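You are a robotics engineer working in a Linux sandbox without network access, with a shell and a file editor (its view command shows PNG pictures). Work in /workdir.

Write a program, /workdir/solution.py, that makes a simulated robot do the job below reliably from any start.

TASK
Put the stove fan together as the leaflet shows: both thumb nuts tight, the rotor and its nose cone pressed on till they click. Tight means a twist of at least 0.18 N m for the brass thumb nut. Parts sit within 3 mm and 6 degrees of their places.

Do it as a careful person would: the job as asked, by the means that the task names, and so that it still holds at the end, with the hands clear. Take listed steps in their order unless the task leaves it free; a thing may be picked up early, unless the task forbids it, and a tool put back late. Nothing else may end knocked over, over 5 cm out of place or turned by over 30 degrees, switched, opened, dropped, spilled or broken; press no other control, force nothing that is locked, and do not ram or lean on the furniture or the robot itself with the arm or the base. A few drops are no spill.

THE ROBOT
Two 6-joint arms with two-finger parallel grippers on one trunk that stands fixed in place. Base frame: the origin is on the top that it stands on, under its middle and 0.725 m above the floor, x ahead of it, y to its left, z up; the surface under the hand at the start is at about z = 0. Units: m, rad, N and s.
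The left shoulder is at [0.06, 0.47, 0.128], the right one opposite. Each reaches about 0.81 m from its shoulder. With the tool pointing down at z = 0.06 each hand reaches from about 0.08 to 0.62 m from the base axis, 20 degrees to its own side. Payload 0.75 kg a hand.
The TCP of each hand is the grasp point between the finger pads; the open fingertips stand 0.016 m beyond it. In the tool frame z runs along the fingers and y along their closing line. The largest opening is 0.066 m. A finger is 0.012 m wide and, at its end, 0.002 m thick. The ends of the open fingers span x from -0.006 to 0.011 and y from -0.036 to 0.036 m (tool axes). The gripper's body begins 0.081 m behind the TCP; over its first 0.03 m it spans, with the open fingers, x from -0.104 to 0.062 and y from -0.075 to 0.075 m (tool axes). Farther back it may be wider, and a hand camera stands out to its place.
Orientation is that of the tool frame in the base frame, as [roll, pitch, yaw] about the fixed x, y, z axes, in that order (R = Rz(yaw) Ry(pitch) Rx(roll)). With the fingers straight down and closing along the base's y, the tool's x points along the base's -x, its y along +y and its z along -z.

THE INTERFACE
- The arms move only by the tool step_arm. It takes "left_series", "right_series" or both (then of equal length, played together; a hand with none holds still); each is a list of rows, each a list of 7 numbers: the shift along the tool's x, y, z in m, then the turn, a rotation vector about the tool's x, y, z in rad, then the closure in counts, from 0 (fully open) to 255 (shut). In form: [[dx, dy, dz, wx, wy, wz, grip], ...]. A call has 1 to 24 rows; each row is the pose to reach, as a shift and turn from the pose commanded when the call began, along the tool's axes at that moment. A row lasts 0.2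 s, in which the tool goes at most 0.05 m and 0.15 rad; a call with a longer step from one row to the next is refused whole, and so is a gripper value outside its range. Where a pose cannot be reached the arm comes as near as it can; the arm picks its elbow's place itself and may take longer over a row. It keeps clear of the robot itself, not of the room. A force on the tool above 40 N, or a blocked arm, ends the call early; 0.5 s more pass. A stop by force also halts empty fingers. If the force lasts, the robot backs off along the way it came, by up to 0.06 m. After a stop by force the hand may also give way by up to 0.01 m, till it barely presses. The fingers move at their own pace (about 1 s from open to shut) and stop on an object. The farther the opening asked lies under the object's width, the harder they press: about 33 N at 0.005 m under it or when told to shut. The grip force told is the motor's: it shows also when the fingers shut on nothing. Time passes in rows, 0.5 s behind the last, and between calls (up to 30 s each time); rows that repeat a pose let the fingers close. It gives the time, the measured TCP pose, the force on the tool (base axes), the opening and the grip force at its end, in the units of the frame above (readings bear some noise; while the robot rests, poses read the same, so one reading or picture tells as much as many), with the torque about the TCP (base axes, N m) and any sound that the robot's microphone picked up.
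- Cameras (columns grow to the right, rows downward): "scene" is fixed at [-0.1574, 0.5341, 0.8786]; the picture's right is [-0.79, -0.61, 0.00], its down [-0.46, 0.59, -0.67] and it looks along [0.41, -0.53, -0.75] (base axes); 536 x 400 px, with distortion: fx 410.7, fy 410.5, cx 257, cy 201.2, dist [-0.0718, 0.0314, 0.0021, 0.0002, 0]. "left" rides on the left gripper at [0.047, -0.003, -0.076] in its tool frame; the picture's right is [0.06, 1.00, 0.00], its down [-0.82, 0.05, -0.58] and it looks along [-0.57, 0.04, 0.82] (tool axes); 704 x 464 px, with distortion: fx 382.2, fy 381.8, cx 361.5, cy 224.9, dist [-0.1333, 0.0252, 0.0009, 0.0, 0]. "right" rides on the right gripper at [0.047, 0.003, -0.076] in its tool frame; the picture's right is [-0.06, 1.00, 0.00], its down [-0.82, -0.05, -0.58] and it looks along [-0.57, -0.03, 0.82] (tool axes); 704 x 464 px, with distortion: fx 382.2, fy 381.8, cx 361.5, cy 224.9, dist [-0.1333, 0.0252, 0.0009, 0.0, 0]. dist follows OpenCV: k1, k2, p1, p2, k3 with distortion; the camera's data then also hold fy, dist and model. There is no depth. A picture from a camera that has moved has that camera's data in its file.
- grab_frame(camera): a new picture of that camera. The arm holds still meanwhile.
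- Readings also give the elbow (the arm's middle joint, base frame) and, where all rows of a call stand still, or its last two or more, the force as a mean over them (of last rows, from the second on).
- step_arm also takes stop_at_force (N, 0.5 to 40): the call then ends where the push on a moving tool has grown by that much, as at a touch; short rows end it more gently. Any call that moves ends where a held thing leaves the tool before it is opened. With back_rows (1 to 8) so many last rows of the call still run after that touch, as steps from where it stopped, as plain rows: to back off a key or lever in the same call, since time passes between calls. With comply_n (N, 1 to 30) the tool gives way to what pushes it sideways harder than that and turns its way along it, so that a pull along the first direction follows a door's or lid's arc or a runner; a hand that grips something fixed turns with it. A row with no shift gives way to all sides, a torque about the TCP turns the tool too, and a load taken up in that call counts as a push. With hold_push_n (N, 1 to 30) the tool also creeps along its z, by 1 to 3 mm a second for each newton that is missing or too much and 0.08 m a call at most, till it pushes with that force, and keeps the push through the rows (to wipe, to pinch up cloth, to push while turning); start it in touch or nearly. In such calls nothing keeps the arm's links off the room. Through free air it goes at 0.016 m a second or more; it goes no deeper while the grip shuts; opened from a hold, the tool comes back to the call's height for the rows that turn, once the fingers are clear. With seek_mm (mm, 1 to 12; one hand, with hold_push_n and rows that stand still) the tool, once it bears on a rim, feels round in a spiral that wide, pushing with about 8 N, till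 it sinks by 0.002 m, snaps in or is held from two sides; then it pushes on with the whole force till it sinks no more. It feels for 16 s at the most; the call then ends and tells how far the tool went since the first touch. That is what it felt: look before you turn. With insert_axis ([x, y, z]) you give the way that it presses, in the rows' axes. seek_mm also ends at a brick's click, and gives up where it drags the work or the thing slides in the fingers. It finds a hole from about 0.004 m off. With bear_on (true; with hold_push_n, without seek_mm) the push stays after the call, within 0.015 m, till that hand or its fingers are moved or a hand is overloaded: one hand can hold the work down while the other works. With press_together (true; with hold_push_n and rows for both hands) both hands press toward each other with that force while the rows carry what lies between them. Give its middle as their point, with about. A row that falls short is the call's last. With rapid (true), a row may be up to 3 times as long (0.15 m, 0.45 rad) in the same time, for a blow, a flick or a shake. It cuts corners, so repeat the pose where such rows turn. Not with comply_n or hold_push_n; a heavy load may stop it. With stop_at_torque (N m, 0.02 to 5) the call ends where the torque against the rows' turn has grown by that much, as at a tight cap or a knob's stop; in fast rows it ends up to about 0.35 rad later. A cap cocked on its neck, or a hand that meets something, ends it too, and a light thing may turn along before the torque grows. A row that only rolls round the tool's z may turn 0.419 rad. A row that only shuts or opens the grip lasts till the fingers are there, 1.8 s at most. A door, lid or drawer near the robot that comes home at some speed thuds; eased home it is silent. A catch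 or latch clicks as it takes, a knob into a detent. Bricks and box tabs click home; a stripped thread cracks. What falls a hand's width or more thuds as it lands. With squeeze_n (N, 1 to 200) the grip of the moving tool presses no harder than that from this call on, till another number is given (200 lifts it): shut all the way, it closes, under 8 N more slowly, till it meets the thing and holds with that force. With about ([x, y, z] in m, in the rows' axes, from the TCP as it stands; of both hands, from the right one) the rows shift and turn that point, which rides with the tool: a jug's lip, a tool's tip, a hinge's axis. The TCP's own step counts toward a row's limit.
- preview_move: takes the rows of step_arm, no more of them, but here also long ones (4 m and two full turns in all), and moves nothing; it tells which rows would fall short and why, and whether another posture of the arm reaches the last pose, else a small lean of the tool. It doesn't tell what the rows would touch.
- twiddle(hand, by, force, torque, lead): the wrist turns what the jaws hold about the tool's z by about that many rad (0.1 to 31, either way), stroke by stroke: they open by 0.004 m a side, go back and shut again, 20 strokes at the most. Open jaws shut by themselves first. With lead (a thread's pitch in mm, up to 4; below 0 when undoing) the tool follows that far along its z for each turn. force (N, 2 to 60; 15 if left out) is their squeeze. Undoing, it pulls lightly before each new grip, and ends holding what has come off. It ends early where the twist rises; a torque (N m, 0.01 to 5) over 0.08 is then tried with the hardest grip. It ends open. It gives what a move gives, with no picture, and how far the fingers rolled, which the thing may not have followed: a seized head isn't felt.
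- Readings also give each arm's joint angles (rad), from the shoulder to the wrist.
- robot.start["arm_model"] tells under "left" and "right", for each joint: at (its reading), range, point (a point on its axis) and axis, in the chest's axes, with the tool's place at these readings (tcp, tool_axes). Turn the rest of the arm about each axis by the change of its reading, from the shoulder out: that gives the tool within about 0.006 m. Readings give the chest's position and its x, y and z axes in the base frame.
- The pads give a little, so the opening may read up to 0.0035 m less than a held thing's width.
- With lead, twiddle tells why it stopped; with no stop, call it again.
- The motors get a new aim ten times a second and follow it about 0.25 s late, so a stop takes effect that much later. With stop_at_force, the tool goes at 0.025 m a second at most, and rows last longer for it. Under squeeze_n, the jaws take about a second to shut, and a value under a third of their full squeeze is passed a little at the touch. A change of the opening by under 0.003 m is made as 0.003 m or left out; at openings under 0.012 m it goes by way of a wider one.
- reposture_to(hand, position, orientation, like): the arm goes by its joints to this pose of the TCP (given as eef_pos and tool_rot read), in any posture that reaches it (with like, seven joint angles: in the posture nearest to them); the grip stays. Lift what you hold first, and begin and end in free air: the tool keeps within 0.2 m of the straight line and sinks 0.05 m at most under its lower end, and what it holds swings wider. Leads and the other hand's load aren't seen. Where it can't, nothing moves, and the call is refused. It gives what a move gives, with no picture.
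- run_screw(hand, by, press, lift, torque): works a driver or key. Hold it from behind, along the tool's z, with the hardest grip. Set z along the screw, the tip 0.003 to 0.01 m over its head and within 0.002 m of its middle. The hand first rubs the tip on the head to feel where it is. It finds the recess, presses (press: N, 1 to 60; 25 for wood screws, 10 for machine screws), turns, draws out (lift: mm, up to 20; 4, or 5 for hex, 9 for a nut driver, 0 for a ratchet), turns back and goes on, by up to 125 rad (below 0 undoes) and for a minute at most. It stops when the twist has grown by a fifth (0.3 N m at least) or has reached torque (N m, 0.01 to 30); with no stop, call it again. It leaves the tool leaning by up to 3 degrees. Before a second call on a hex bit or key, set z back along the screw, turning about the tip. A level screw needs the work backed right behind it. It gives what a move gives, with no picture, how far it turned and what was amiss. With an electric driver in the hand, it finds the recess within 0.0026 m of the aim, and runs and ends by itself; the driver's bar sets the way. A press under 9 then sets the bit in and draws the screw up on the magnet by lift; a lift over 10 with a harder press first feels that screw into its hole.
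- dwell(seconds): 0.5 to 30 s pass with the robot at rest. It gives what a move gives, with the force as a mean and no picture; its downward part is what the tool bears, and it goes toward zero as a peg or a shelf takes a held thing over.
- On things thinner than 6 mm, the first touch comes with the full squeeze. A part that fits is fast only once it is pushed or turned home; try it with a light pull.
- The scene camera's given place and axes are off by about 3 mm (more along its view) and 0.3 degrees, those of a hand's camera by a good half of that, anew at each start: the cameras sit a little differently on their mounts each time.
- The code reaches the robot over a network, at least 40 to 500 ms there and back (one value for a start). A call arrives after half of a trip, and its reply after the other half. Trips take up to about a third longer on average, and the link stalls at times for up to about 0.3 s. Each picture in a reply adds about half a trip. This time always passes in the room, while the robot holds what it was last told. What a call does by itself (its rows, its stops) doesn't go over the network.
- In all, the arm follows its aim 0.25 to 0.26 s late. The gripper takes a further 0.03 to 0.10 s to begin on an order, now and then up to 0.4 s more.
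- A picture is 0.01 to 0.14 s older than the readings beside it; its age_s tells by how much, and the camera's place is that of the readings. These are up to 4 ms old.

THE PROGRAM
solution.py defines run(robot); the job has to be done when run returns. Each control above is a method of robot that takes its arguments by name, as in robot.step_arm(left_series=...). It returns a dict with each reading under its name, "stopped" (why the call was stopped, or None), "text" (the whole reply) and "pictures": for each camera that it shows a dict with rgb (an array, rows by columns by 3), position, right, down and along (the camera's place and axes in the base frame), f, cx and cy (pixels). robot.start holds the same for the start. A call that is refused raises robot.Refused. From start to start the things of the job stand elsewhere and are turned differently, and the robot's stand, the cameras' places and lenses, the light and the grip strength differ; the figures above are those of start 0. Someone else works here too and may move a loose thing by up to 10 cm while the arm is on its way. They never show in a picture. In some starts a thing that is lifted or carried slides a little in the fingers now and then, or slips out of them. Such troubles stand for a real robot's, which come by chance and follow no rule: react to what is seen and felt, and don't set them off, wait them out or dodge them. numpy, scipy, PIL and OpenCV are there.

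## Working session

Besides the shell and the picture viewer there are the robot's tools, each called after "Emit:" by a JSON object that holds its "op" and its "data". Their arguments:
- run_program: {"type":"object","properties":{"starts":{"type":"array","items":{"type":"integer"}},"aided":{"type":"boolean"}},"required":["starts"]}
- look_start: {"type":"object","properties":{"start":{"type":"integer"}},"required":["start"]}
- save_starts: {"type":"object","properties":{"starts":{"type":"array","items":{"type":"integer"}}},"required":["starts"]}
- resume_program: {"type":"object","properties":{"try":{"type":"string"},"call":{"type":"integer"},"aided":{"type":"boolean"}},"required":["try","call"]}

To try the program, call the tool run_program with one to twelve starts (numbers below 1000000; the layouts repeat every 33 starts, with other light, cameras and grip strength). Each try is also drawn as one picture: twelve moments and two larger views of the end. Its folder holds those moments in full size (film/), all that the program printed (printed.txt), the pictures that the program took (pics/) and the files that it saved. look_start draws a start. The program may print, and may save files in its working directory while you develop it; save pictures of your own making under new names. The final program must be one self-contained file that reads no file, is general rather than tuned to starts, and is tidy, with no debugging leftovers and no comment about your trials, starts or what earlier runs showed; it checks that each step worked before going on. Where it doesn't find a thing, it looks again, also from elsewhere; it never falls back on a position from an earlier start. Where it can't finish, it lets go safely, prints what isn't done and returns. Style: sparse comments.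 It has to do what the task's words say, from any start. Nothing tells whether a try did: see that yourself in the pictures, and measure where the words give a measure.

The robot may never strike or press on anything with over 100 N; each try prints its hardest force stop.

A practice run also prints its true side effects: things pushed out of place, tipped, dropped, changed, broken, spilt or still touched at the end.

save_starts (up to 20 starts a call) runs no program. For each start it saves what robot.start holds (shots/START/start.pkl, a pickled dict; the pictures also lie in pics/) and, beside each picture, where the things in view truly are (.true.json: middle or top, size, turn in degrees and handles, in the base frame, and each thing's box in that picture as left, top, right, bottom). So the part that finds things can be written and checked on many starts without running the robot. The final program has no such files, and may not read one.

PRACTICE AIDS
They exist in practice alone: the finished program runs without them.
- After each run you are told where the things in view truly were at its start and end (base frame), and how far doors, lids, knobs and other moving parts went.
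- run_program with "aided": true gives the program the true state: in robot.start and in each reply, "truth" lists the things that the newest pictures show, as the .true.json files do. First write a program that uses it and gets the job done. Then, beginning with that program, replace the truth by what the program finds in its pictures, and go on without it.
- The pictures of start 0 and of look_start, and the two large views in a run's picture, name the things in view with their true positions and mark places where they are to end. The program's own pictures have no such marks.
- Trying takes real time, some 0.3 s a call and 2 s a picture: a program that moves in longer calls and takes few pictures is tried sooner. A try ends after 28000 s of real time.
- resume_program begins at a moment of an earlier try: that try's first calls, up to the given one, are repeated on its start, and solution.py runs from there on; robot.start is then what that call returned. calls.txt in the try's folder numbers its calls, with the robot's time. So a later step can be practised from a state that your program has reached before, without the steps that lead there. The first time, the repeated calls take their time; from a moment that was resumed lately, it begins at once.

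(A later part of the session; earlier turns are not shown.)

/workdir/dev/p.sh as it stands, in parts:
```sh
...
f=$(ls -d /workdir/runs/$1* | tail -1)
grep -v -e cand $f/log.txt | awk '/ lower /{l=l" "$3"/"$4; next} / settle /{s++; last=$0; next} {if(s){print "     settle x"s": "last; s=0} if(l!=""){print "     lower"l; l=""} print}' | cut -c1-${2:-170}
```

```bash
cd /workdir/runs; for s in 2 5; do echo "#### $s"; grep -E "=====|wring|tight|Trouble|regrip" 026_start$s/log.txt | awk '/tightening/{f=1} f' | awk '$2!="wring" || $4>120' | cut -c1-130 | head -70; done; sed -n '/call 666/,/call 758/p' 026_start3/log.txt | grep -v -E "wring|settle|lower" | cut -c1-150; cat ../src/b_shapes.py | sed -n 85,157p
```

```text
#### 2
===== tightening a thumb nut call 590
 602 regrip [ 0.1  0.1  1.  -0.9 -1.1 -1.5] 1.7 [180.4  -4.8] 13.5
 628 tight 0.8 [180.3  -5.2] 13.7
 638 regrip [ 0.   0.   1.2 -1.1 -1.6  0.6] 0.8 [180.4  -5.1] 14.5
 664 tight -0.1 [180.4  -5.3] 15.0
 670 regrip [ 0.1 -0.1 -0.4  2.   2.9 -0.9] -0.0 [180.6  -5.2] 15.9
 680 wring 1838.0 170.0 124.8 16.5 23.1
 681 wring 1862.0 160.0 135.2 15.2 23.1
 685 tight -0.2 [180.2  -5.7] 8.9
===== tightening a thumb nut call 686
 708 regrip [ 0.2  0.1 -0.8  0.2  0.9 -2.1] 1.3 [180.5  -5.4] 9.5
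 734 tight 0.3 [180.6  -5.8] 3.3
 739 regrip [ 0.5 -0.3  1.1 -0.   1.1 -0.2] 0.3 [180.6  -5.6] 3.5
 745 wring 639.0 150.0 114.4 17.4 23.1
 748 wring 1330.0 140.0 104.0 19.5 23.1
 749 wring 1505.0 160.0 156.0 18.8 23.1
 750 wring 1651.0 150.0 149.1 17.5 23.1
 751 wring 1801.0 140.0 149.1 17.2 23.1
 752 wring 1977.0 140.0 190.7 16.9 23.1
 753 wring 2161.0 200.0 149.1 16.5 23.1
 754 wring 2286.0 190.0 166.4 17.8 23.1
 755 wring 2414.0 200.0 201.1 16.0 23.1
 756 wring 2541.0 180.0 197.6 18.5 23.1
 757 wring 2676.0 230.0 208.0 18.9 23.1
 758 wring 2791.0 230.0 183.7 19.3 23.1
 760 wring 2896.0 280.0 263.5 17.2 23.1
 761 wring 2986.0 280.0 256.5 15.7 23.1
 763 wring 3077.0 280.0 239.2 13.3 23.1
 764 wring 3170.0 290.0 201.1 14.6 23.1
 766 wring 3253.0 310.0 218.4 15.0 23.1
 767 wring 3330.0 340.0 249.6 20.2 23.1
 769 wring 3412.0 360.0 228.8 15.0 23.1
 770 wring 3435.0 330.0 249.6 22.1 23.1
 772 wring 3508.0 380.0 322.4 15.8 23.1
 773 wring 3538.0 380.0 270.4 15.4 23.1
 778 tight -0.2 [180.8  -5.2] -4.5
===== tightening a thumb nut call 779
 793 regrip [ 0.4  0.1 -0.2 -2.1  4.7 -0.1] -0.1 [180.8  -5.3] -3.8
 796 wring 5.0 190.0 208.0 22.4 23.1
 797 wring 30.0 260.0 208.0 21.9 23.1
 798 wring 119.0 430.0 308.5 14.6 23.8
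 800 wring 140.0 400.0 350.1 15.9 23.8
 804 tight -0.1 [180.8  -5.6] -6.4
===== pressing the rotor on call 805
===== pressing the cone on call 878
Trouble while pressing the cone on: the cone does not click
===== getting the hands clear call 951
===== putting the cone back call 956
===== pressing the cone on call 976
Trouble while pressing the cone on: the stand is not where it was
===== getting the hands clear call 983
===== finding the stand call 987
Trouble while finding the stand: the stand is nowhere to be seen
===== getting the hands clear call 1028
===== finding the stand call 1032
Trouble while finding the stand: the stand is nowhere to be seen
===== getting the hands clear call 1072
===== finding the stand call 1076
Trouble while finding the stand: the stand is nowhere to be seen
#### 5
===== tightening a thumb nut call 719
 732 regrip [ 0.6  0.4  0.7 -1.8 -0.4  0.4] 1.3 [206.3   0.2] -51.8
 758 tight 0.4 [206.5   0.6] -54.4
 763 regrip [ 0.   0.2 -0.6  0.3  4.5  0.8] 0.4 [206.5   0.4] -53.9
 783 wring 4835.0 130.0 156.0 14.5 23.1
 784 wring 5043.0 170.0 176.8 14.1 23.1
 785 wring 5071.0 210.0 145.6 14.7 23.1
 789 tight -0.1 [206.2  -0.1] -63.5
===== tightening a thumb nut call 790
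 805 regrip [ 0.2 -0.1  0.7 -1.1  0.3  1. ] 1.2 [205.8  -0.4] -60.1
 829 tight 0.4 [205.8  -0.2] -60.9
 834 regrip [0.3 0.1 0.  0.1 1.3 2.8] 0.4 [205.9  -0.2] -59.8
 841 wring 905.0 140.0 156.0 15.7 23.1
 844 wring 1686.0 160.0 145.6 16.4 23.1
 846 wring 2132.0 130.0 138.7 22.3 23.1
 847 wring 2338.0 130.0 180.3 16.0 23.1
 848 wring 2548.0 200.0 180.3 20.8 23.1
 849 wring 2673.0 240.0 197.6 16.8 23.1
 851 wring 2785.0 200.0 156.0 16.2 23.1
 852 wring 2909.0 230.0 183.7 13.5 23.1
 854 wring 3022.0 200.0 180.3 16.4 23.1
 855 wring 3145.0 240.0 218.4 14.2 23.1
 857 wring 3253.0 220.0 218.4 16.6 23.1
 858 wring 3372.0 240.0 201.1 15.6 23.1
 860 wring 3480.0 270.0 201.1 16.2 23.1
 861 wring 3572.0 260.0 221.9 16.3 23.1
 863 wring 3668.0 280.0 249.6 12.4 23.1
 864 wring 3755.0 300.0 273.9 12.0 23.3
 866 wring 3836.0 290.0 263.5 14.8 23.3
 867 wring 3921.0 340.0 260.0 14.5 23.3
 869 wring 4000.0 380.0 270.4 14.5 23.3
 870 wring 4028.0 370.0 239.2 13.0 23.3
 875 tight -0.2 [206.2  -0.9] -73.8
===== tightening a thumb nut call 876
 888 regrip [ 0.2 -0.5 -0.9  0.9  5.4 -1.6] -0.2 [206.6  -0.4] -72.8
 891 wring 8.0 230.0 176.8 18.3 23.1
 893 wring 28.0 320.0 228.8 16.4 23.1
 894 wring 103.0 350.0 280.8 17.0 23.5
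 896 wring 178.0 370.0 332.8 15.8 24.1
 897 wring 207.0 330.0 291.2 14.3 24.2
 899 wring 291.0 300.0 249.6 13.0 24.4
 900 wring 382.0 170.0 135.2 14.0 24.2
 902 wring 809.0 320.0 277.3 10.0 22.4
 904 wring 881.0 480.0 360.5 9.6 22.4
 905 wring 909.0 440.0 329.3 9.3 22.4
 910 tight -0.2 [202.3  -2.4] -167.4
===== pressing the rotor on call 911
===== pressing the cone on call 987
Trouble while pressing the cone on: row 1 steps farther than a row can; nothing moved
===== getting the hands clear call 1008
===== putting the cone back call 1010
===== pressing the cone on call 1023
Trouble while pressing the cone on: row 1 steps farther than a row can; nothing moved
===== getting the hands clear call 1044
===== putting the cone back call 1046
===== pressing the cone on call 1059
Trouble while pressing the cone on: row 1 steps farther than a row can; nothing moved
===== tightening a thumb nut call 666
669 look right stand 0.70 nut 0.92 rest 0.56 sink 0.57 motor 0.52 strap 0.64 nut 0.91 cone 0.28
 669 witness 100.0 300.0 800.0 200.0
672 look left stand 0.76 sink 0.69 motor 0.84 strap 0.82 nut 0.88 nut 0.83 spacer 0.78 spacer 0.62
675 look left stand 0.76 nut 0.79 sink 0.69 motor 0.84 strap 0.84 nut 0.89 spacer 0.76 spacer 0.57
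676 look right stand 0.65 nut 0.89 rest 0.69 sink 0.50 motor 0.55 strap 0.61 nut 0.88 spacer 0.81 cone 0.28
 678 regrip [-0.6 -0.4 -0.2 -2.4  1.6 -1.3] 1.3 [198.9 -25.9] -40.1
690 look left stand 0.77 sink 0.70 motor 0.86 strap 0.84 nut 0.88 nut 0.83 spacer 0.75 spacer 0.76
693 look left stand 0.77 sink 0.70 motor 0.86 strap 0.83 nut 0.89 nut 0.81 spacer 0.77 spacer 0.69
696 look left stand 0.77 sink 0.69 motor 0.87 strap 0.83 nut 0.88 nut 0.83 spacer 0.79 spacer 0.78
701 look left stand 0.77 sink 0.69 motor 0.88 strap 0.82 nut 0.88 nut 0.83 spacer 0.77 spacer 0.82
704 look left stand 0.77 sink 0.70 motor 0.86 strap 0.84 nut 0.89 nut 0.88 spacer 0.80 spacer 0.81
707 look left stand 0.77 sink 0.69 motor 0.87 strap 0.84 nut 0.87 nut 0.86 spacer 0.83 spacer 0.77
710 look left stand 0.78 sink 0.69 motor 0.86 strap 0.84 nut 0.88 spacer 0.82 spacer 0.85
713 look left stand 0.78 sink 0.69 motor 0.89 strap 0.85 nut 0.88 spacer 0.84
 716 refind 330.5 757.0
716 look left stand 0.76 sink 0.67 motor 0.90 strap 0.83 nut 0.88 spacer 0.80 spacer 0.81
720 look left stand 0.73 sink 0.66 motor 0.86 strap 0.84 nut 0.88 nut 0.86 spacer 0.83 spacer 0.78
 720 tight 1.1 [207.5 -20.1] -282.1
722 look left stand 0.75 nut 0.77 sink 0.66 motor 0.89 strap 0.85 nut 0.88 spacer 0.79 spacer 0.78
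723 look right stand 0.60 nut 0.89 rest 0.91 sink 0.45 motor 0.37 strap 0.57 cone 0.31
 731 regrip [ 0.3 -0.2 -0.1 -2.3  2.9 -3.1] 1.2 [207.5 -20.1] -283.1
739 look left stand 0.74 sink 0.67 motor 0.89 strap 0.83 nut 0.86 nut 0.75 spacer 0.70 spacer 0.77
742 look left stand 0.76 sink 0.68 motor 0.89 strap 0.84 nut 0.86 nut 0.82 spacer 0.74 spacer 0.78
753 look left stand 0.60 sink 0.59 motor 0.62 strap 0.65 nut 0.82 spacer 0.71
 757 refind 494.4 714.4
757 look left stand 0.71 sink 0.60 motor 0.89 strap 0.76 nut 0.86 nut 0.77 spacer 0.76 spacer 0.86
 757 tight 1.0 [205.9 -16.1] -434.2
===== tightening a thumb nut call 758
        parts = [(base, np.eye(4))] + others
        self.P = np.vstack([apply(T, s.P) for s, T in parts])
        self.D, self.n1, self.n2 = np.hstack([np.stack([s.D, s.n1, s.n2]) @ T[:3, :3].T for s, T in parts])
        self.smooth, self.weight = np.hstack([s.smooth for s, _ in parts]), np.hstack([s.weight for s, _ in parts])
        self.planes = np.vstack([s.planes @ inv(T) for s, T in parts])
        starts = np.cumsum([0] + [len(s.planes) for s, _ in parts])
        self.first = np.hstack([s.first + start for (s, _), start in zip(parts, starts)])
        self.middle, self.radius = base.middle, base.radius
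        self.size = norm(self.P - self.middle).max()


def stand_shape():
    solids = [box(-59.3, 59.3, -41.4, 41.4, 0, 7.5), box(-46, 46, -17.9, 17.9, 100, 108),
              prism([(-33.6, 7.5), (33.6, 7.5), (-10.9, 45), (10.9, 45)], 17.4),
              prism([(-29.8, 100), (29.8, 100), (-10.9, 45), (10.9, 45)], 17.4),
              forward(lathe([(11.5, 17.4), (11.5, 21.7)]), 26.1)]
    for s in (-1, 1):
        solids += [lathe([(2.8, 108), (2.8, 173.8), (1.6, 175)], s * 36, 16),
                   box(s * 12.1, s * 46, -23.9, 23.9, 100, 108), box(s * 20.5, s * 23.5, -23.9, 23.9, 108, 110)]
        solids += [box(s * 12.1, s * 23.5, t * 20.5, t * 23.9, 108, 110) for t in (-1, 1)]
    return Shape(solids, step=2.5)


def rest_solids():
    return [box(-9.85, 9.85, -34.7, 34.7, 0, 14)] + [box(-29.9, 29.9, s * 26.2, s * 34.8, 0, 3.6) for s in (-1, 1)]


def sink_shape():
    solids = [box(-14.5, 14.5, -20, 20, 0, 20.2)]
    for s in (-1, 1):
        solids += [box(s * 14.5, s * 46, -20, 20, 0, 33), box(-14.5, 14.5, s * 13.45, s * 20, 20.2, 25.2)]
        for root, x, z in ((2.25, 80, 4.8), (9.4, 79.1, 17.75), (17.7, 77.1, 30.6), (24.3, 74.2, 42.9), (31, 70.5, 55)):
            n = 0.9 * unit(np.array([root - z, x - 46]))
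            solids.append(prism([(p + a * n) * [s, 1] for p in ((45, root), (x, z)) for a in (-1, 1)], 20))
    return Shape(solids, [ring(3.65, 33, s * 36, 16) for s in (-1, 1)], 2.5)


def motor_shape():
    body = [(sx * (9.7 + 4.3 * np.cos(a)), 14 + sz * (9.7 + 4.3 * np.sin(a)))
            for a in np.arange(5) * PI / 8 for sx in (-1, 1) for sz in (-1, 1)]
    return Shape([prism(body, 13), forward(lathe([(4.35, 13), (4.35, 26.6)], n=24), 14),
                  forward(lathe([(2.1, 26.6), (2.1, 38.2), (0.8, 41)], n=16), 14)], step=1.0)


def strap_shape():
    solids = [box(-17.85, 17.85, -10.85, 10.85, 15, 18.2)]
    for s in (-1, 1):
        solids += [box(s * 15, s * 17.85, -10.85, 10.85, 0, 15), box(s * 17.85, s * 46, -10.85, 10.85, 0, 4.2)]
    return Shape(solids, [ring(4, 4.2, s * 36.1, 16) for s in (-1, 1)])


def rotor_shape():
    outline = ((8, 5.5), (41, 18.3), (63.5, 19.2), (71, 17.7), (76, 11.6), (77, 7))
    blade = np.array([(x, s * y, z) for x, y in outline for s in (-1, 1) for z in (-0.5, 0.5)])
    blade = blade @ about(0, 0.28).T + [0, 0, 7]
    return Shape([lathe([(12.1, 0), (12.1, 24.6)]), lathe([(3.3, 24.6), (3.3, 32)], n=16)]
                 + [blade @ about(2, k * 2 * PI / 3).T for k in range(3)])


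SHAPES = {
    'stand': stand_shape(), 'sink': sink_shape(), 'motor': motor_shape(), 'strap': strap_shape(),
    'rotor': rotor_shape(), 'tile': Shape([box(-20, 20, -20, 20, 0, 4)]), 'rest': Shape(rest_solids()),
    'tile on rest': Shape(rest_solids() + [box(-20, 20, -20, 20, 14, 18)]),
    'spacer': Shape([lathe([(7.5, 0), (7.5, 13.7)])], [ring(3.5, 13.7, n=16)], 1.0),
    'nut': Shape([lathe([(13, 5.5), (13, 16)]), lathe([(7, 0), (7, 5.5)])], [ring(3.25, 16, n=16)], 1.0),
    'cone': Shape([lathe([(11.1, 0), (11.1, 10), (9.75, 13), (6.6, 17), (2, 19)])], step=1.0),
    'leaflet': Shape([prism([(-117, 0), (118, 236), (118, 0)], 210) @ about(2, PI / 2).T], step=8),
}
FIXTURES = Shape([lathe([(55, 0), (55, 130)], n=12), prism([(-30, 130), (30, 130), (-170, 600), (-100, 600)], 28)]
                 + [lathe([(110, 0), (110, 20)], 60, 12) + [0, s * 470, 0] for s in (-1, 1)]
                 + [lathe([(70, 0), (70, 150)], 60, 12) + [0, s * 470, 0] for s in (-1, 1)], step=500)
FINGER = np.array([(-32, 6.8, -50), (-3, 0.5, 14), (7, 0.5, 14), (7, 2, 14), (20.5, 22, -41), (30, 22, -53)]) * MM
```

```bash
cd /workdir/dev; cat ed.py t7.py p.sh; cd ../runs; ls 026_start2 | head -30; sed -n '/call 805/,/call 951/p' 026_start2/log.txt | grep -v -E "look|settle|hold" | cut -c1-170
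```

```text
def sub(f,a,b,n=1):
    f='/workdir/src/'+f; s=open(f).read(); assert a in s,(f,a); open(f,'w').write(s.replace(a,b,n))
def cut(f,a,b,new):
    f='/workdir/src/'+f; s=open(f).read(); i=s.index(a); j=s.index(b,i+1) if b else len(s); open(f,'w').write(s[:i]+new+s[j:])
exec(open('/workdir/dev/load.py').read())
import types
m=types.ModuleType('solution'); m.__dict__.update(globals())
class U(pickle.Unpickler):
    def find_class(s,mod,name): return globals()[name] if name in globals() and not mod.startswith('numpy') else super().find_class(mod,name)
def ck(p): return U(open('/workdir/runs/'+p+'.pkl','rb')).load()[0]
if __name__=='__main__' and len(sys.argv)>1:
  def DBG(*a): print(*a,end=' ')
  job=ck(sys.argv[1])
  job.travel=lambda arm,q: print(q.round(2)); job.confirm=lambda *a:None
  for arm in job.arms: arm.set_fingers=lambda w:None
  for kind,x,turns in (('tile',0,(PI/2,-PI/2)),('sink',0,(0,PI)),('motor',0,(PI/2,-PI/2)),('spacer',STUD,(0,PI)),('spacer',-STUD,(0,)),('nut',STUD,(0,)),('nut',-STUD,(0,))):
    for arm in job.arms:
      for a in turns:
        tool=job.seat(kind,x,0)@shift(z=GRASPS[kind][0]+0.015)@turn(2,a+(PI/2 if kind=='tile' else 0))@pose(DOWN)
        q=arm.reach(tool)
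        if q is None or (kind=='nut' and arm is job.left): continue
        q0=arm.q; arm.q=q; print(kind,arm.name,round(a,1),end=' ')
        try: job.attend(arm,kind,tool)
        except Failed as e: print(e)
        arm.q=q0
# p.sh RUNPREFIX [grep -v pattern]: condensed log
f=$(ls -d /workdir/runs/$1* | tail -1)
grep -v -e cand $f/log.txt | awk '/ lower /{l=l" "$3"/"$4; next} / settle /{s++; last=$0; next} {if(s){print "     settle x"s": "last; s=0} if(l!=""){print "     lower"l; l=""} print}' | cut -c1-${2:-170}
calls.txt
ck0000.pkl
ck0042.pkl
ck0067.pkl
ck0147.pkl
ck0192.pkl
ck0242.pkl
ck0289.pkl
ck0336.pkl
ck0388.pkl
ck0494.pkl
ck0590.pkl
ck0686.pkl
ck0779.pkl
ck0805.pkl
ck0878.pkl
ck0951.pkl
ck0956.pkl
ck0976.pkl
ck0983.pkl
ck0987.pkl
ck1028.pkl
ck1032.pkl
ck1072.pkl
ck1076.pkl
dbg
film
film.png
lag.txt
log.txt
===== pressing the rotor on call 805
   820 lower 7.9 0.0
   821 lower 0.8 2.7
 822 grip rotor 22.8 [ 0.2  0.3  0.8 -0.8  5.1  4.5]
826 REFUSED reposture_to it found no way there; nothing moved
828 REFUSED reposture_to it found no way there; nothing moved
 850 gap rotor [-0.3  0.  16.7]
 852 refind 424.2 424.2
 853 rock 3.0 [-1.1  5.1  0.4]
 853 gap rotor [ 1.7  2.  14.4]
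 855 refind 478.0 478.0
 856 rock 5.5 [-2.6  1.5 -0.5]
 856 gap rotor [ 1.1  3.7 10.5]
 858 squeeze 2 [-0.6  1.4 -2.1] [ 0.1 -3.4 -1. ] [-0.4  0.5 -0.2 -1.5 -2.3 -3.8] [-1.3  0.7 -0.5] 22.8
 859 squeeze 4 [-0.2  2.1 -1.5] [ 0.1 -4.9 -1.9] [-0.7  0.2  0.2 -1.8 -1.2 -2. ] [-2.1 -0.1 -0.1] 22.8
 860 squeeze 6 [-0.3  1.8 -1.7] [ 0.  -5.4 -2. ] [-1.1  0.1  0.5 -2.8 -2.5 -1.6] [-2.3 -1.2  0.1] 22.8
 861 squeeze 8 [-0.5  1.9 -1.9] [ 0.2 -4.9 -1. ] [-1.1 -0.1  0.5 -2.2 -2.5 -1.8] [-2.3 -1.2  0.1] 22.8
 862 squeeze 10 [-0.7  2.  -0.2] [-0.6 -5.6 -0.6] [-1.1 -0.5  0.7 -1.5 -1.8 -1.3] [-2.7 -2.7  1.6] 22.8
 863 squeeze 12 [-1.5  1.7 -0.8] [-0.3 -6.  -1.4] [-1.4 -1.1  1.5 -0.8 -1.  -0. ] [-4.4 -3.   1.8] 22.8
 864 squeeze 14 [-0.8  3.  -1.7] [-0.2 -6.1 -3.2] [-1.3 -1.7  2.7 -0.1 -1.1 -0.6] [-4.3 -3.1  1.5] 22.8
 865 squeeze 16 [-1.3  9.8 -2.6] [ -2.4 -13.5  -0.9] [-1.3 -1.8  3.1  4.  -5.4 -5.6] [-4.2 -3.2  1.4] 22.8
 866 squeeze 18 [-1.5 12.6 -1.5] [ -1.3 -14.7  -0.6] [-1.3 -2.2  3.3  4.6 -5.  -5.2] [-4.1 -3.4  1.5] 22.8
 867 squeeze 20 [-0.6 13.2 -4.2] [ -0.7 -17.6  -2.1] [-0.9 -2.1  3.6  2.7 -1.3 -5.6] [-3.5 -3.3  1.4] 22.8
 868 squeeze 22 [-0.2 18.6 -3.6] [ -0.9 -22.7  -1.7] [-0.7 -2.1  3.8  1.7  0.8 -3.9] [-3.4 -3.3  1.3] 22.8
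 869 squeeze 24 [-0.  18.4 -3.5] [ -1.2 -22.5  -1.6] [-0.7 -2.1  3.8  1.7  0.8 -3.9] [-3.4 -3.3  1.3] 22.8
   [870] heard: snap
 870 squeeze 26 [-0.5 20.1 -2.3] [ -1.5 -23.5  -1.7] [-1.5 -2.5  4.5  3.8 -4.  -8.5] [-4.3 -3.7  1.6] 22.8
 873 gap rotor [-0.4  2.9 -0.7]
 873 clicked True -0.7
 878 pressed [-0.9 -0.3 -1.1]
===== pressing the cone on call 878
   891 lower 7.3 0.0
   892 lower 0.6 4.4
 893 grip cone 20.7 [ 0.8 -0.3  0.6  0.1  4.8  1. ]
897 REFUSED reposture_to it found no way there; nothing moved
 927 gap cone [-0.  -0.   9.1]
 930 rock 3.0 [-0.4  5.8  1.5]
 930 gap cone [0.3 0.8 4.4]
   [931] heard: snap
 933 rock 5.5 [-0.7  5.9  2.4]
 933 gap cone [0.7 0.6 2.3]
 935 squeeze 2 [-1.5  8.4 -0.3] [ 0.6 -5.5 -1.3] [ 0.2 -0.2 -0.4 -3.4 -0.4 -1.9] [-0.8  0.8 -0.6] 20.7
 936 squeeze 4 [-1.2  6.8 -0.5] [-0.5 -3.7  0.3] [ 0.3 -0.4 -0.5 -1.4 -0.5 -2.7] [-0.8  0.8 -0.5] 20.7
 937 squeeze 6 [-0.6  9.1 -0.8] [ 0.6 -6.6 -0.9] [ 0.3 -0.4 -0.5 -1.4 -0.5 -2.7] [-0.7  0.7 -0.5] 20.7
 938 squeeze 8 [-1.2 15.4 -0.5] [  0.4 -10.5  -0.7] [ 0.3 -0.4 -0.5 -1.4 -0.5 -2.7] [-0.6  0.7 -0.5] 20.7
 939 squeeze 10 [-1.  15.3 -0.4] [ -0.5 -12.7  -0.5] [ 0.4 -0.3 -0.5 -1.6 -0.4 -2.7] [-0.5  0.7 -0.5] 20.7
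 940 squeeze 12 [-0.6 18.8 -0.6] [ -0.3 -17.1   0.3] [ 0.5 -0.4 -0.4 -2.3  1.1 -1.4] [-0.5  0.6 -0.4] 20.7
 941 squeeze 14 [-0.9 18.2 -0. ] [ -0.4 -17.5  -0. ] [ 0.4 -0.5 -0.4 -1.8  0.5 -1.8] [-0.5  0.6 -0.5] 20.7
 942 squeeze 16 [-1.3 20.8 -1.1] [ -1.3 -17.8   0.2] [ 0.3 -0.5 -0.4 -1.8  0.2 -1.7] [-0.5  0.6 -0.5] 20.7
 943 squeeze 18 [-0.8 20.9 -1.8] [ -1.3 -19.5   0.4] [ 0.3 -0.5 -0.4 -1.8  0.2 -1.7] [-0.5  0.6 -0.4] 20.7
 944 squeeze 20 [ 0.6 22.9 -1.9] [ -0.7 -20.7   1.4] [ 0.8 -1.4 -0.1  1.2  3.5 -6. ] [-0.9  0.3 -0.4] 20.7
 945 squeeze 22 [-0.  23.8 -1.9] [ -0.9 -22.9   0.9] [ 0.9 -1.5 -0.1  1.3  3.7 -6.1] [-0.8  0.4 -0.5] 20.7
 946 squeeze 24 [-0.8 26.5 -1.4] [ -1.  -25.    0.9] [ 1.  -1.5 -0.   1.   4.7 -5.5] [-0.8  0.2 -0.4] 20.7
 947 squeeze 26 [-0.3 28.3 -0.5] [ -0.7 -25.6  -0.6] [ 0.9 -1.6  0.4 -0.8  5.8 -3.8] [-0.8  0.2 -0.4] 20.7
 948 squeeze 28 [-0.8 34.2  0.4] [ -0.9 -32.    0.5] [ 0.9 -1.3  0.6 -1.5  5.4 -4.1] [-0.8  0.2 -0.4] 20.7
 950 refind 454.5 454.5
 951 gap cone [ 0.  -0.5 -0.9]
 951 clicked False -0.9
Trouble while pressing the cone on: the cone does not click
   at press_on:1773 < work:1823 Failed
===== getting the hands clear call 951
```

```bash
cd /workdir/runs; for s in 1 2 3 5; do echo "## $s"; awk '$2=="settle"{n++; last=$0; next} n&&$2!="settle"{printf "%d ", n; n=0}' 026_start$s/log.txt; echo; grep -E "site|result|Trouble" 026_start$s/log.txt | cut -c1-120 | head -14; done; grep -B22 -m2 " aimed" 026_start3/log.txt | grep -E "settle|aimed" | cut -c1-150
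```

```text
## 1
1 1 2 1 1 1 1 2 6 1 4 1 5 2 1 1 1 
 42 site [200.  20.] []
 109 result tile [-0.2  0.2  0.2 -9.2 -7.1 -3.4]
 151 result sink [-0.6 -0.6  1.   1.9 -4.4  3.8]
Trouble while fitting the motor: no free way for the left arm
 264 result motor [-0.1  0.5 -0.  -2.5 -4.3 12.1]
 312 result strap [ -0.1  -0.8   0.2 -36.4 -13.1  -1.4]
 389 result spacer [ -0.2  -0.4   0.2 -12.8 -15.8  -0.6]
 444 result spacer [ 0.3  0.1 -0.4  7.3 -9.5  0.7]
Trouble while running a thumb nut down: no way to move the nut
Trouble while running a thumb nut down: no way to move the nut
Trouble while running a thumb nut down: no way to move the nut
## 2
1 1 10 20 1 3 1 6 1 3 1 5 1 5 1 1 1 1 4 1 1 1 2 1 1 1 1 2 1 3 1 2 1 1 4 1 3 1 7 1 14 
 42 site [180.   0.] []
 147 result tile [-0.5  0.2 -0.  -4.2 -6.3 -0.4]
 192 result sink [ 0.8 -0.2  0.9  1.5  0.3  3.4]
 242 result motor [  0.5  -1.    0.4 -14.7  -3.    5.8]
 289 result strap [  0.4  -0.5   0.2 -31.6  -1.1   2.1]
 336 result spacer [-0.3  0.2  0.2 -8.6  0.1  0.5]
 388 result spacer [ 0.5  0.2  0.1 -2.1  2.3 -0.5]
Trouble while pressing the cone on: the cone does not click
Trouble while pressing the cone on: the stand is not where it was
Trouble while finding the stand: the stand is nowhere to be seen
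Trouble while finding the stand: the stand is nowhere to be seen
Trouble while finding the stand: the stand is nowhere to be seen
## 3
1 1 1 20 1 6 4 1 6 5 1 4 1 2 1 5 1 1 1 1 1 1 1 1 1 6 1 1 5 1 1 1 1 4 1 
 42 site [200. -20.] ['sink']
 153 result tile [  1.7  -0.1   0.6   4.3 -17.5  -0.6]
 211 result sink [ 0.5  1.1  1.9 53.7  3.  -1.6]
 271 result motor [  0.3   0.3   1.2 -31.  -16.6  -4.9]
 317 result strap [ -0.7  -0.3   0.3  24.3  -2.5 -12.1]
 365 result spacer [ -0.6  -0.2   0.9 -21.1  -6.3   1.2]
 414 result spacer [ -0.1  -0.2   1.1 -16.5  -3.    0.2]
Trouble while tightening a thumb nut: there is no place to watch the fan from
Trouble while tightening a thumb nut: there is no place to watch the fan from
Trouble while tightening a thumb nut: there is no place to watch the fan from
## 5
1 1 8 11 8 4 1 7 1 20 1 2 1 1 3 1 3 1 11 1 1 1 1 1 1 1 1 1 1 3 1 1 1 2 3 4 2 1 1 1 1 1 2 6 1 1 2 
 42 site [200.   0.] []
 160 result tile [ 0.2 -0.3  0.2 -3.7 -4.6 -1.3]
 211 result sink [-0.6  0.2  1.2  3.   2.4 -3.7]
 280 result motor [  1.   -0.5   0.3  -4.8 -29.5   4.9]
 324 result strap [  0.2  -0.5  -0.2  19.7 -11.3   0.3]
Trouble while fitting the spacer: the spacer slipped out of the fingers
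 435 result spacer [ 0.5 -0.2  0.3 -7.7 13.  -0.2]
 481 result spacer [ 0.  -0.4  0.3  9.7  0.1  0.3]
Trouble while pressing the cone on: row 1 steps farther than a row can; nothing moved
Trouble while pressing the cone on: row 1 steps farther than a row can; nothing moved
Trouble while pressing the cone on: row 1 steps farther than a row can; nothing moved
   121 settle [-1.9 -0.3  0.  -1.4  0.  -4. ] [ -3.5 -17.5   3.9  -0.5  -2.9   0.6] 7.7
   122 settle [ 0.9  1.   0.   3.5 -6.6  4.8] [ -0.8 -18.1   3.1   7.3   0.2  -6.2] 8.3
   123 settle [ 0.9 -0.3  0.  -3.3 -6.6  3.1] [ -0.7 -17.8   3.6   5.4  -6.5  -4.2] 8.0
   124 settle [-0.8  0.3  0.  -1.2  1.3 -1.4] [ -0.7 -17.4   4.6  -1.6  -2.7   0.8] 7.5
   125 settle [ 0.5 -0.9  0.  -6.5 -5.3 -2. ] [ -0.9 -17.9   4.4   3.3  -9.6   0.8] 7.8
   126 settle [-0.  -1.7  0.  -9.8 -3.1 -1.9] [ -1.1 -17.4   4.3   0.2 -12.    0.8] 7.6
   127 settle [-0.   0.8  0.   1.5 -3.  -2. ] [ -0.9 -17.9   4.7   3.3  -1.3   0.8] 7.7
   128 settle [-0.5  0.7  0.   0.8 -0.1 -1.6] [ -0.8 -17.9   4.8   0.3  -1.3   0.8] 7.7
   129 settle [ 0.1 -1.1  0.  -7.5 -2.6 -1.5] [ -0.7 -17.9   4.3   0.4  -9.7   0.8] 7.9
   130 settle [-0.3  0.6  0.   0.5 -1.3 -1.7] [ -0.7 -17.8   4.4   1.3  -1.7   0.8] 7.8
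   131 settle [ 0.8 -0.5  0.  -6.4 -3.  -0.2] [  0.7 -17.8   5.6   1.1  -9.4   0.8] 7.4
   132 settle [-0.   1.   0.   0.5  0.1 -0.3] [  0.5 -17.8   6.1   0.   -2.    0.8] 7.3
   133 settle [-0.7  0.6  0.  -3.2  1.3 -0.7] [ -0.  -18.3   9.9  -2.2  -6.8   0.8] 6.4
   134 settle [ 0.5 -0.6  0.  -9.5 -2.9 -0.3] [  0.6 -18.1   9.9   0.1 -14.    0.8] 6.3
   135 settle [-0.4  0.7  0.  -0.1  2.  -0.2] [  0.4 -17.4   4.8  -2.   -1.5   0.8] 7.4
   136 settle [ 0.   0.4  0.  -1.1 -0.3 -0.6] [  0.2 -17.5   4.3  -0.1  -2.9   0.8] 7.6
   137 settle [-0.2  0.8  0.  -0.1  0.1 -0.7] [  0.2 -17.9   6.3  -0.1  -2.7   0.8] 7.3
   138 settle [  0.9  -1.8   0.  -12.9  -3.9  -0.2] [  0.6 -18.    6.8   0.1 -16.3   0.8] 7.1
   139 settle [ 0.5 -0.5  0.  -6.5 -2.9 -0.6] [  0.4 -17.7   6.4   1.   -9.7   0.8] 7.1
   140 settle [-0.4  0.7  0.  -0.7  1.9 -0.2] [  0.4 -17.9   6.2  -2.   -2.8   0.8] 7.3
141 aimed [  0.3   0.4   7.3   5.6 -18.4  -0.3]
   167 settle [ 0.5  0.5  0.   0.5 -1.4 -1.1] [  0.8 -19.1   1.7   1.8  -0.4   0.8] 6.9
   182 settle [-0.6 -0.6  0.  -1.5 -1.1  1. ] [-1.7 -3.9 -0.4  0.6 -1.6 -2.5] 2.1
   183 settle [ 1.4  1.1  0.   4.2 -4.9  1.9] [ 0.7 -4.6  1.1  6.   2.2 -0.1] 2.0
   184 settle [-0.1  1.7  0.   3.2  3.6  0.5] [ 1.9 -9.   8.2 -2.5  0.6  0.9] 2.2
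   185 settle [-0.2 -1.   0.  -3.8  5.5  2.7] [  2.  -10.2  -3.9  -6.5  -0.5  -2.1] 6.4
   186 settle [-0.2  0.8  0.   3.7  5.7  0. ] [ 2.  -9.5 -3.4 -4.5  6.6  0.9] 5.9
   187 settle [-0.5 -0.1  0.  -1.5  4.5 -0.7] [ 1.2 -9.7  1.2 -4.8 -0.7  0.9] 4.7
187 aimed [ 0.6 -0.4  4.7 10.2 -1.9 -0.8]
```

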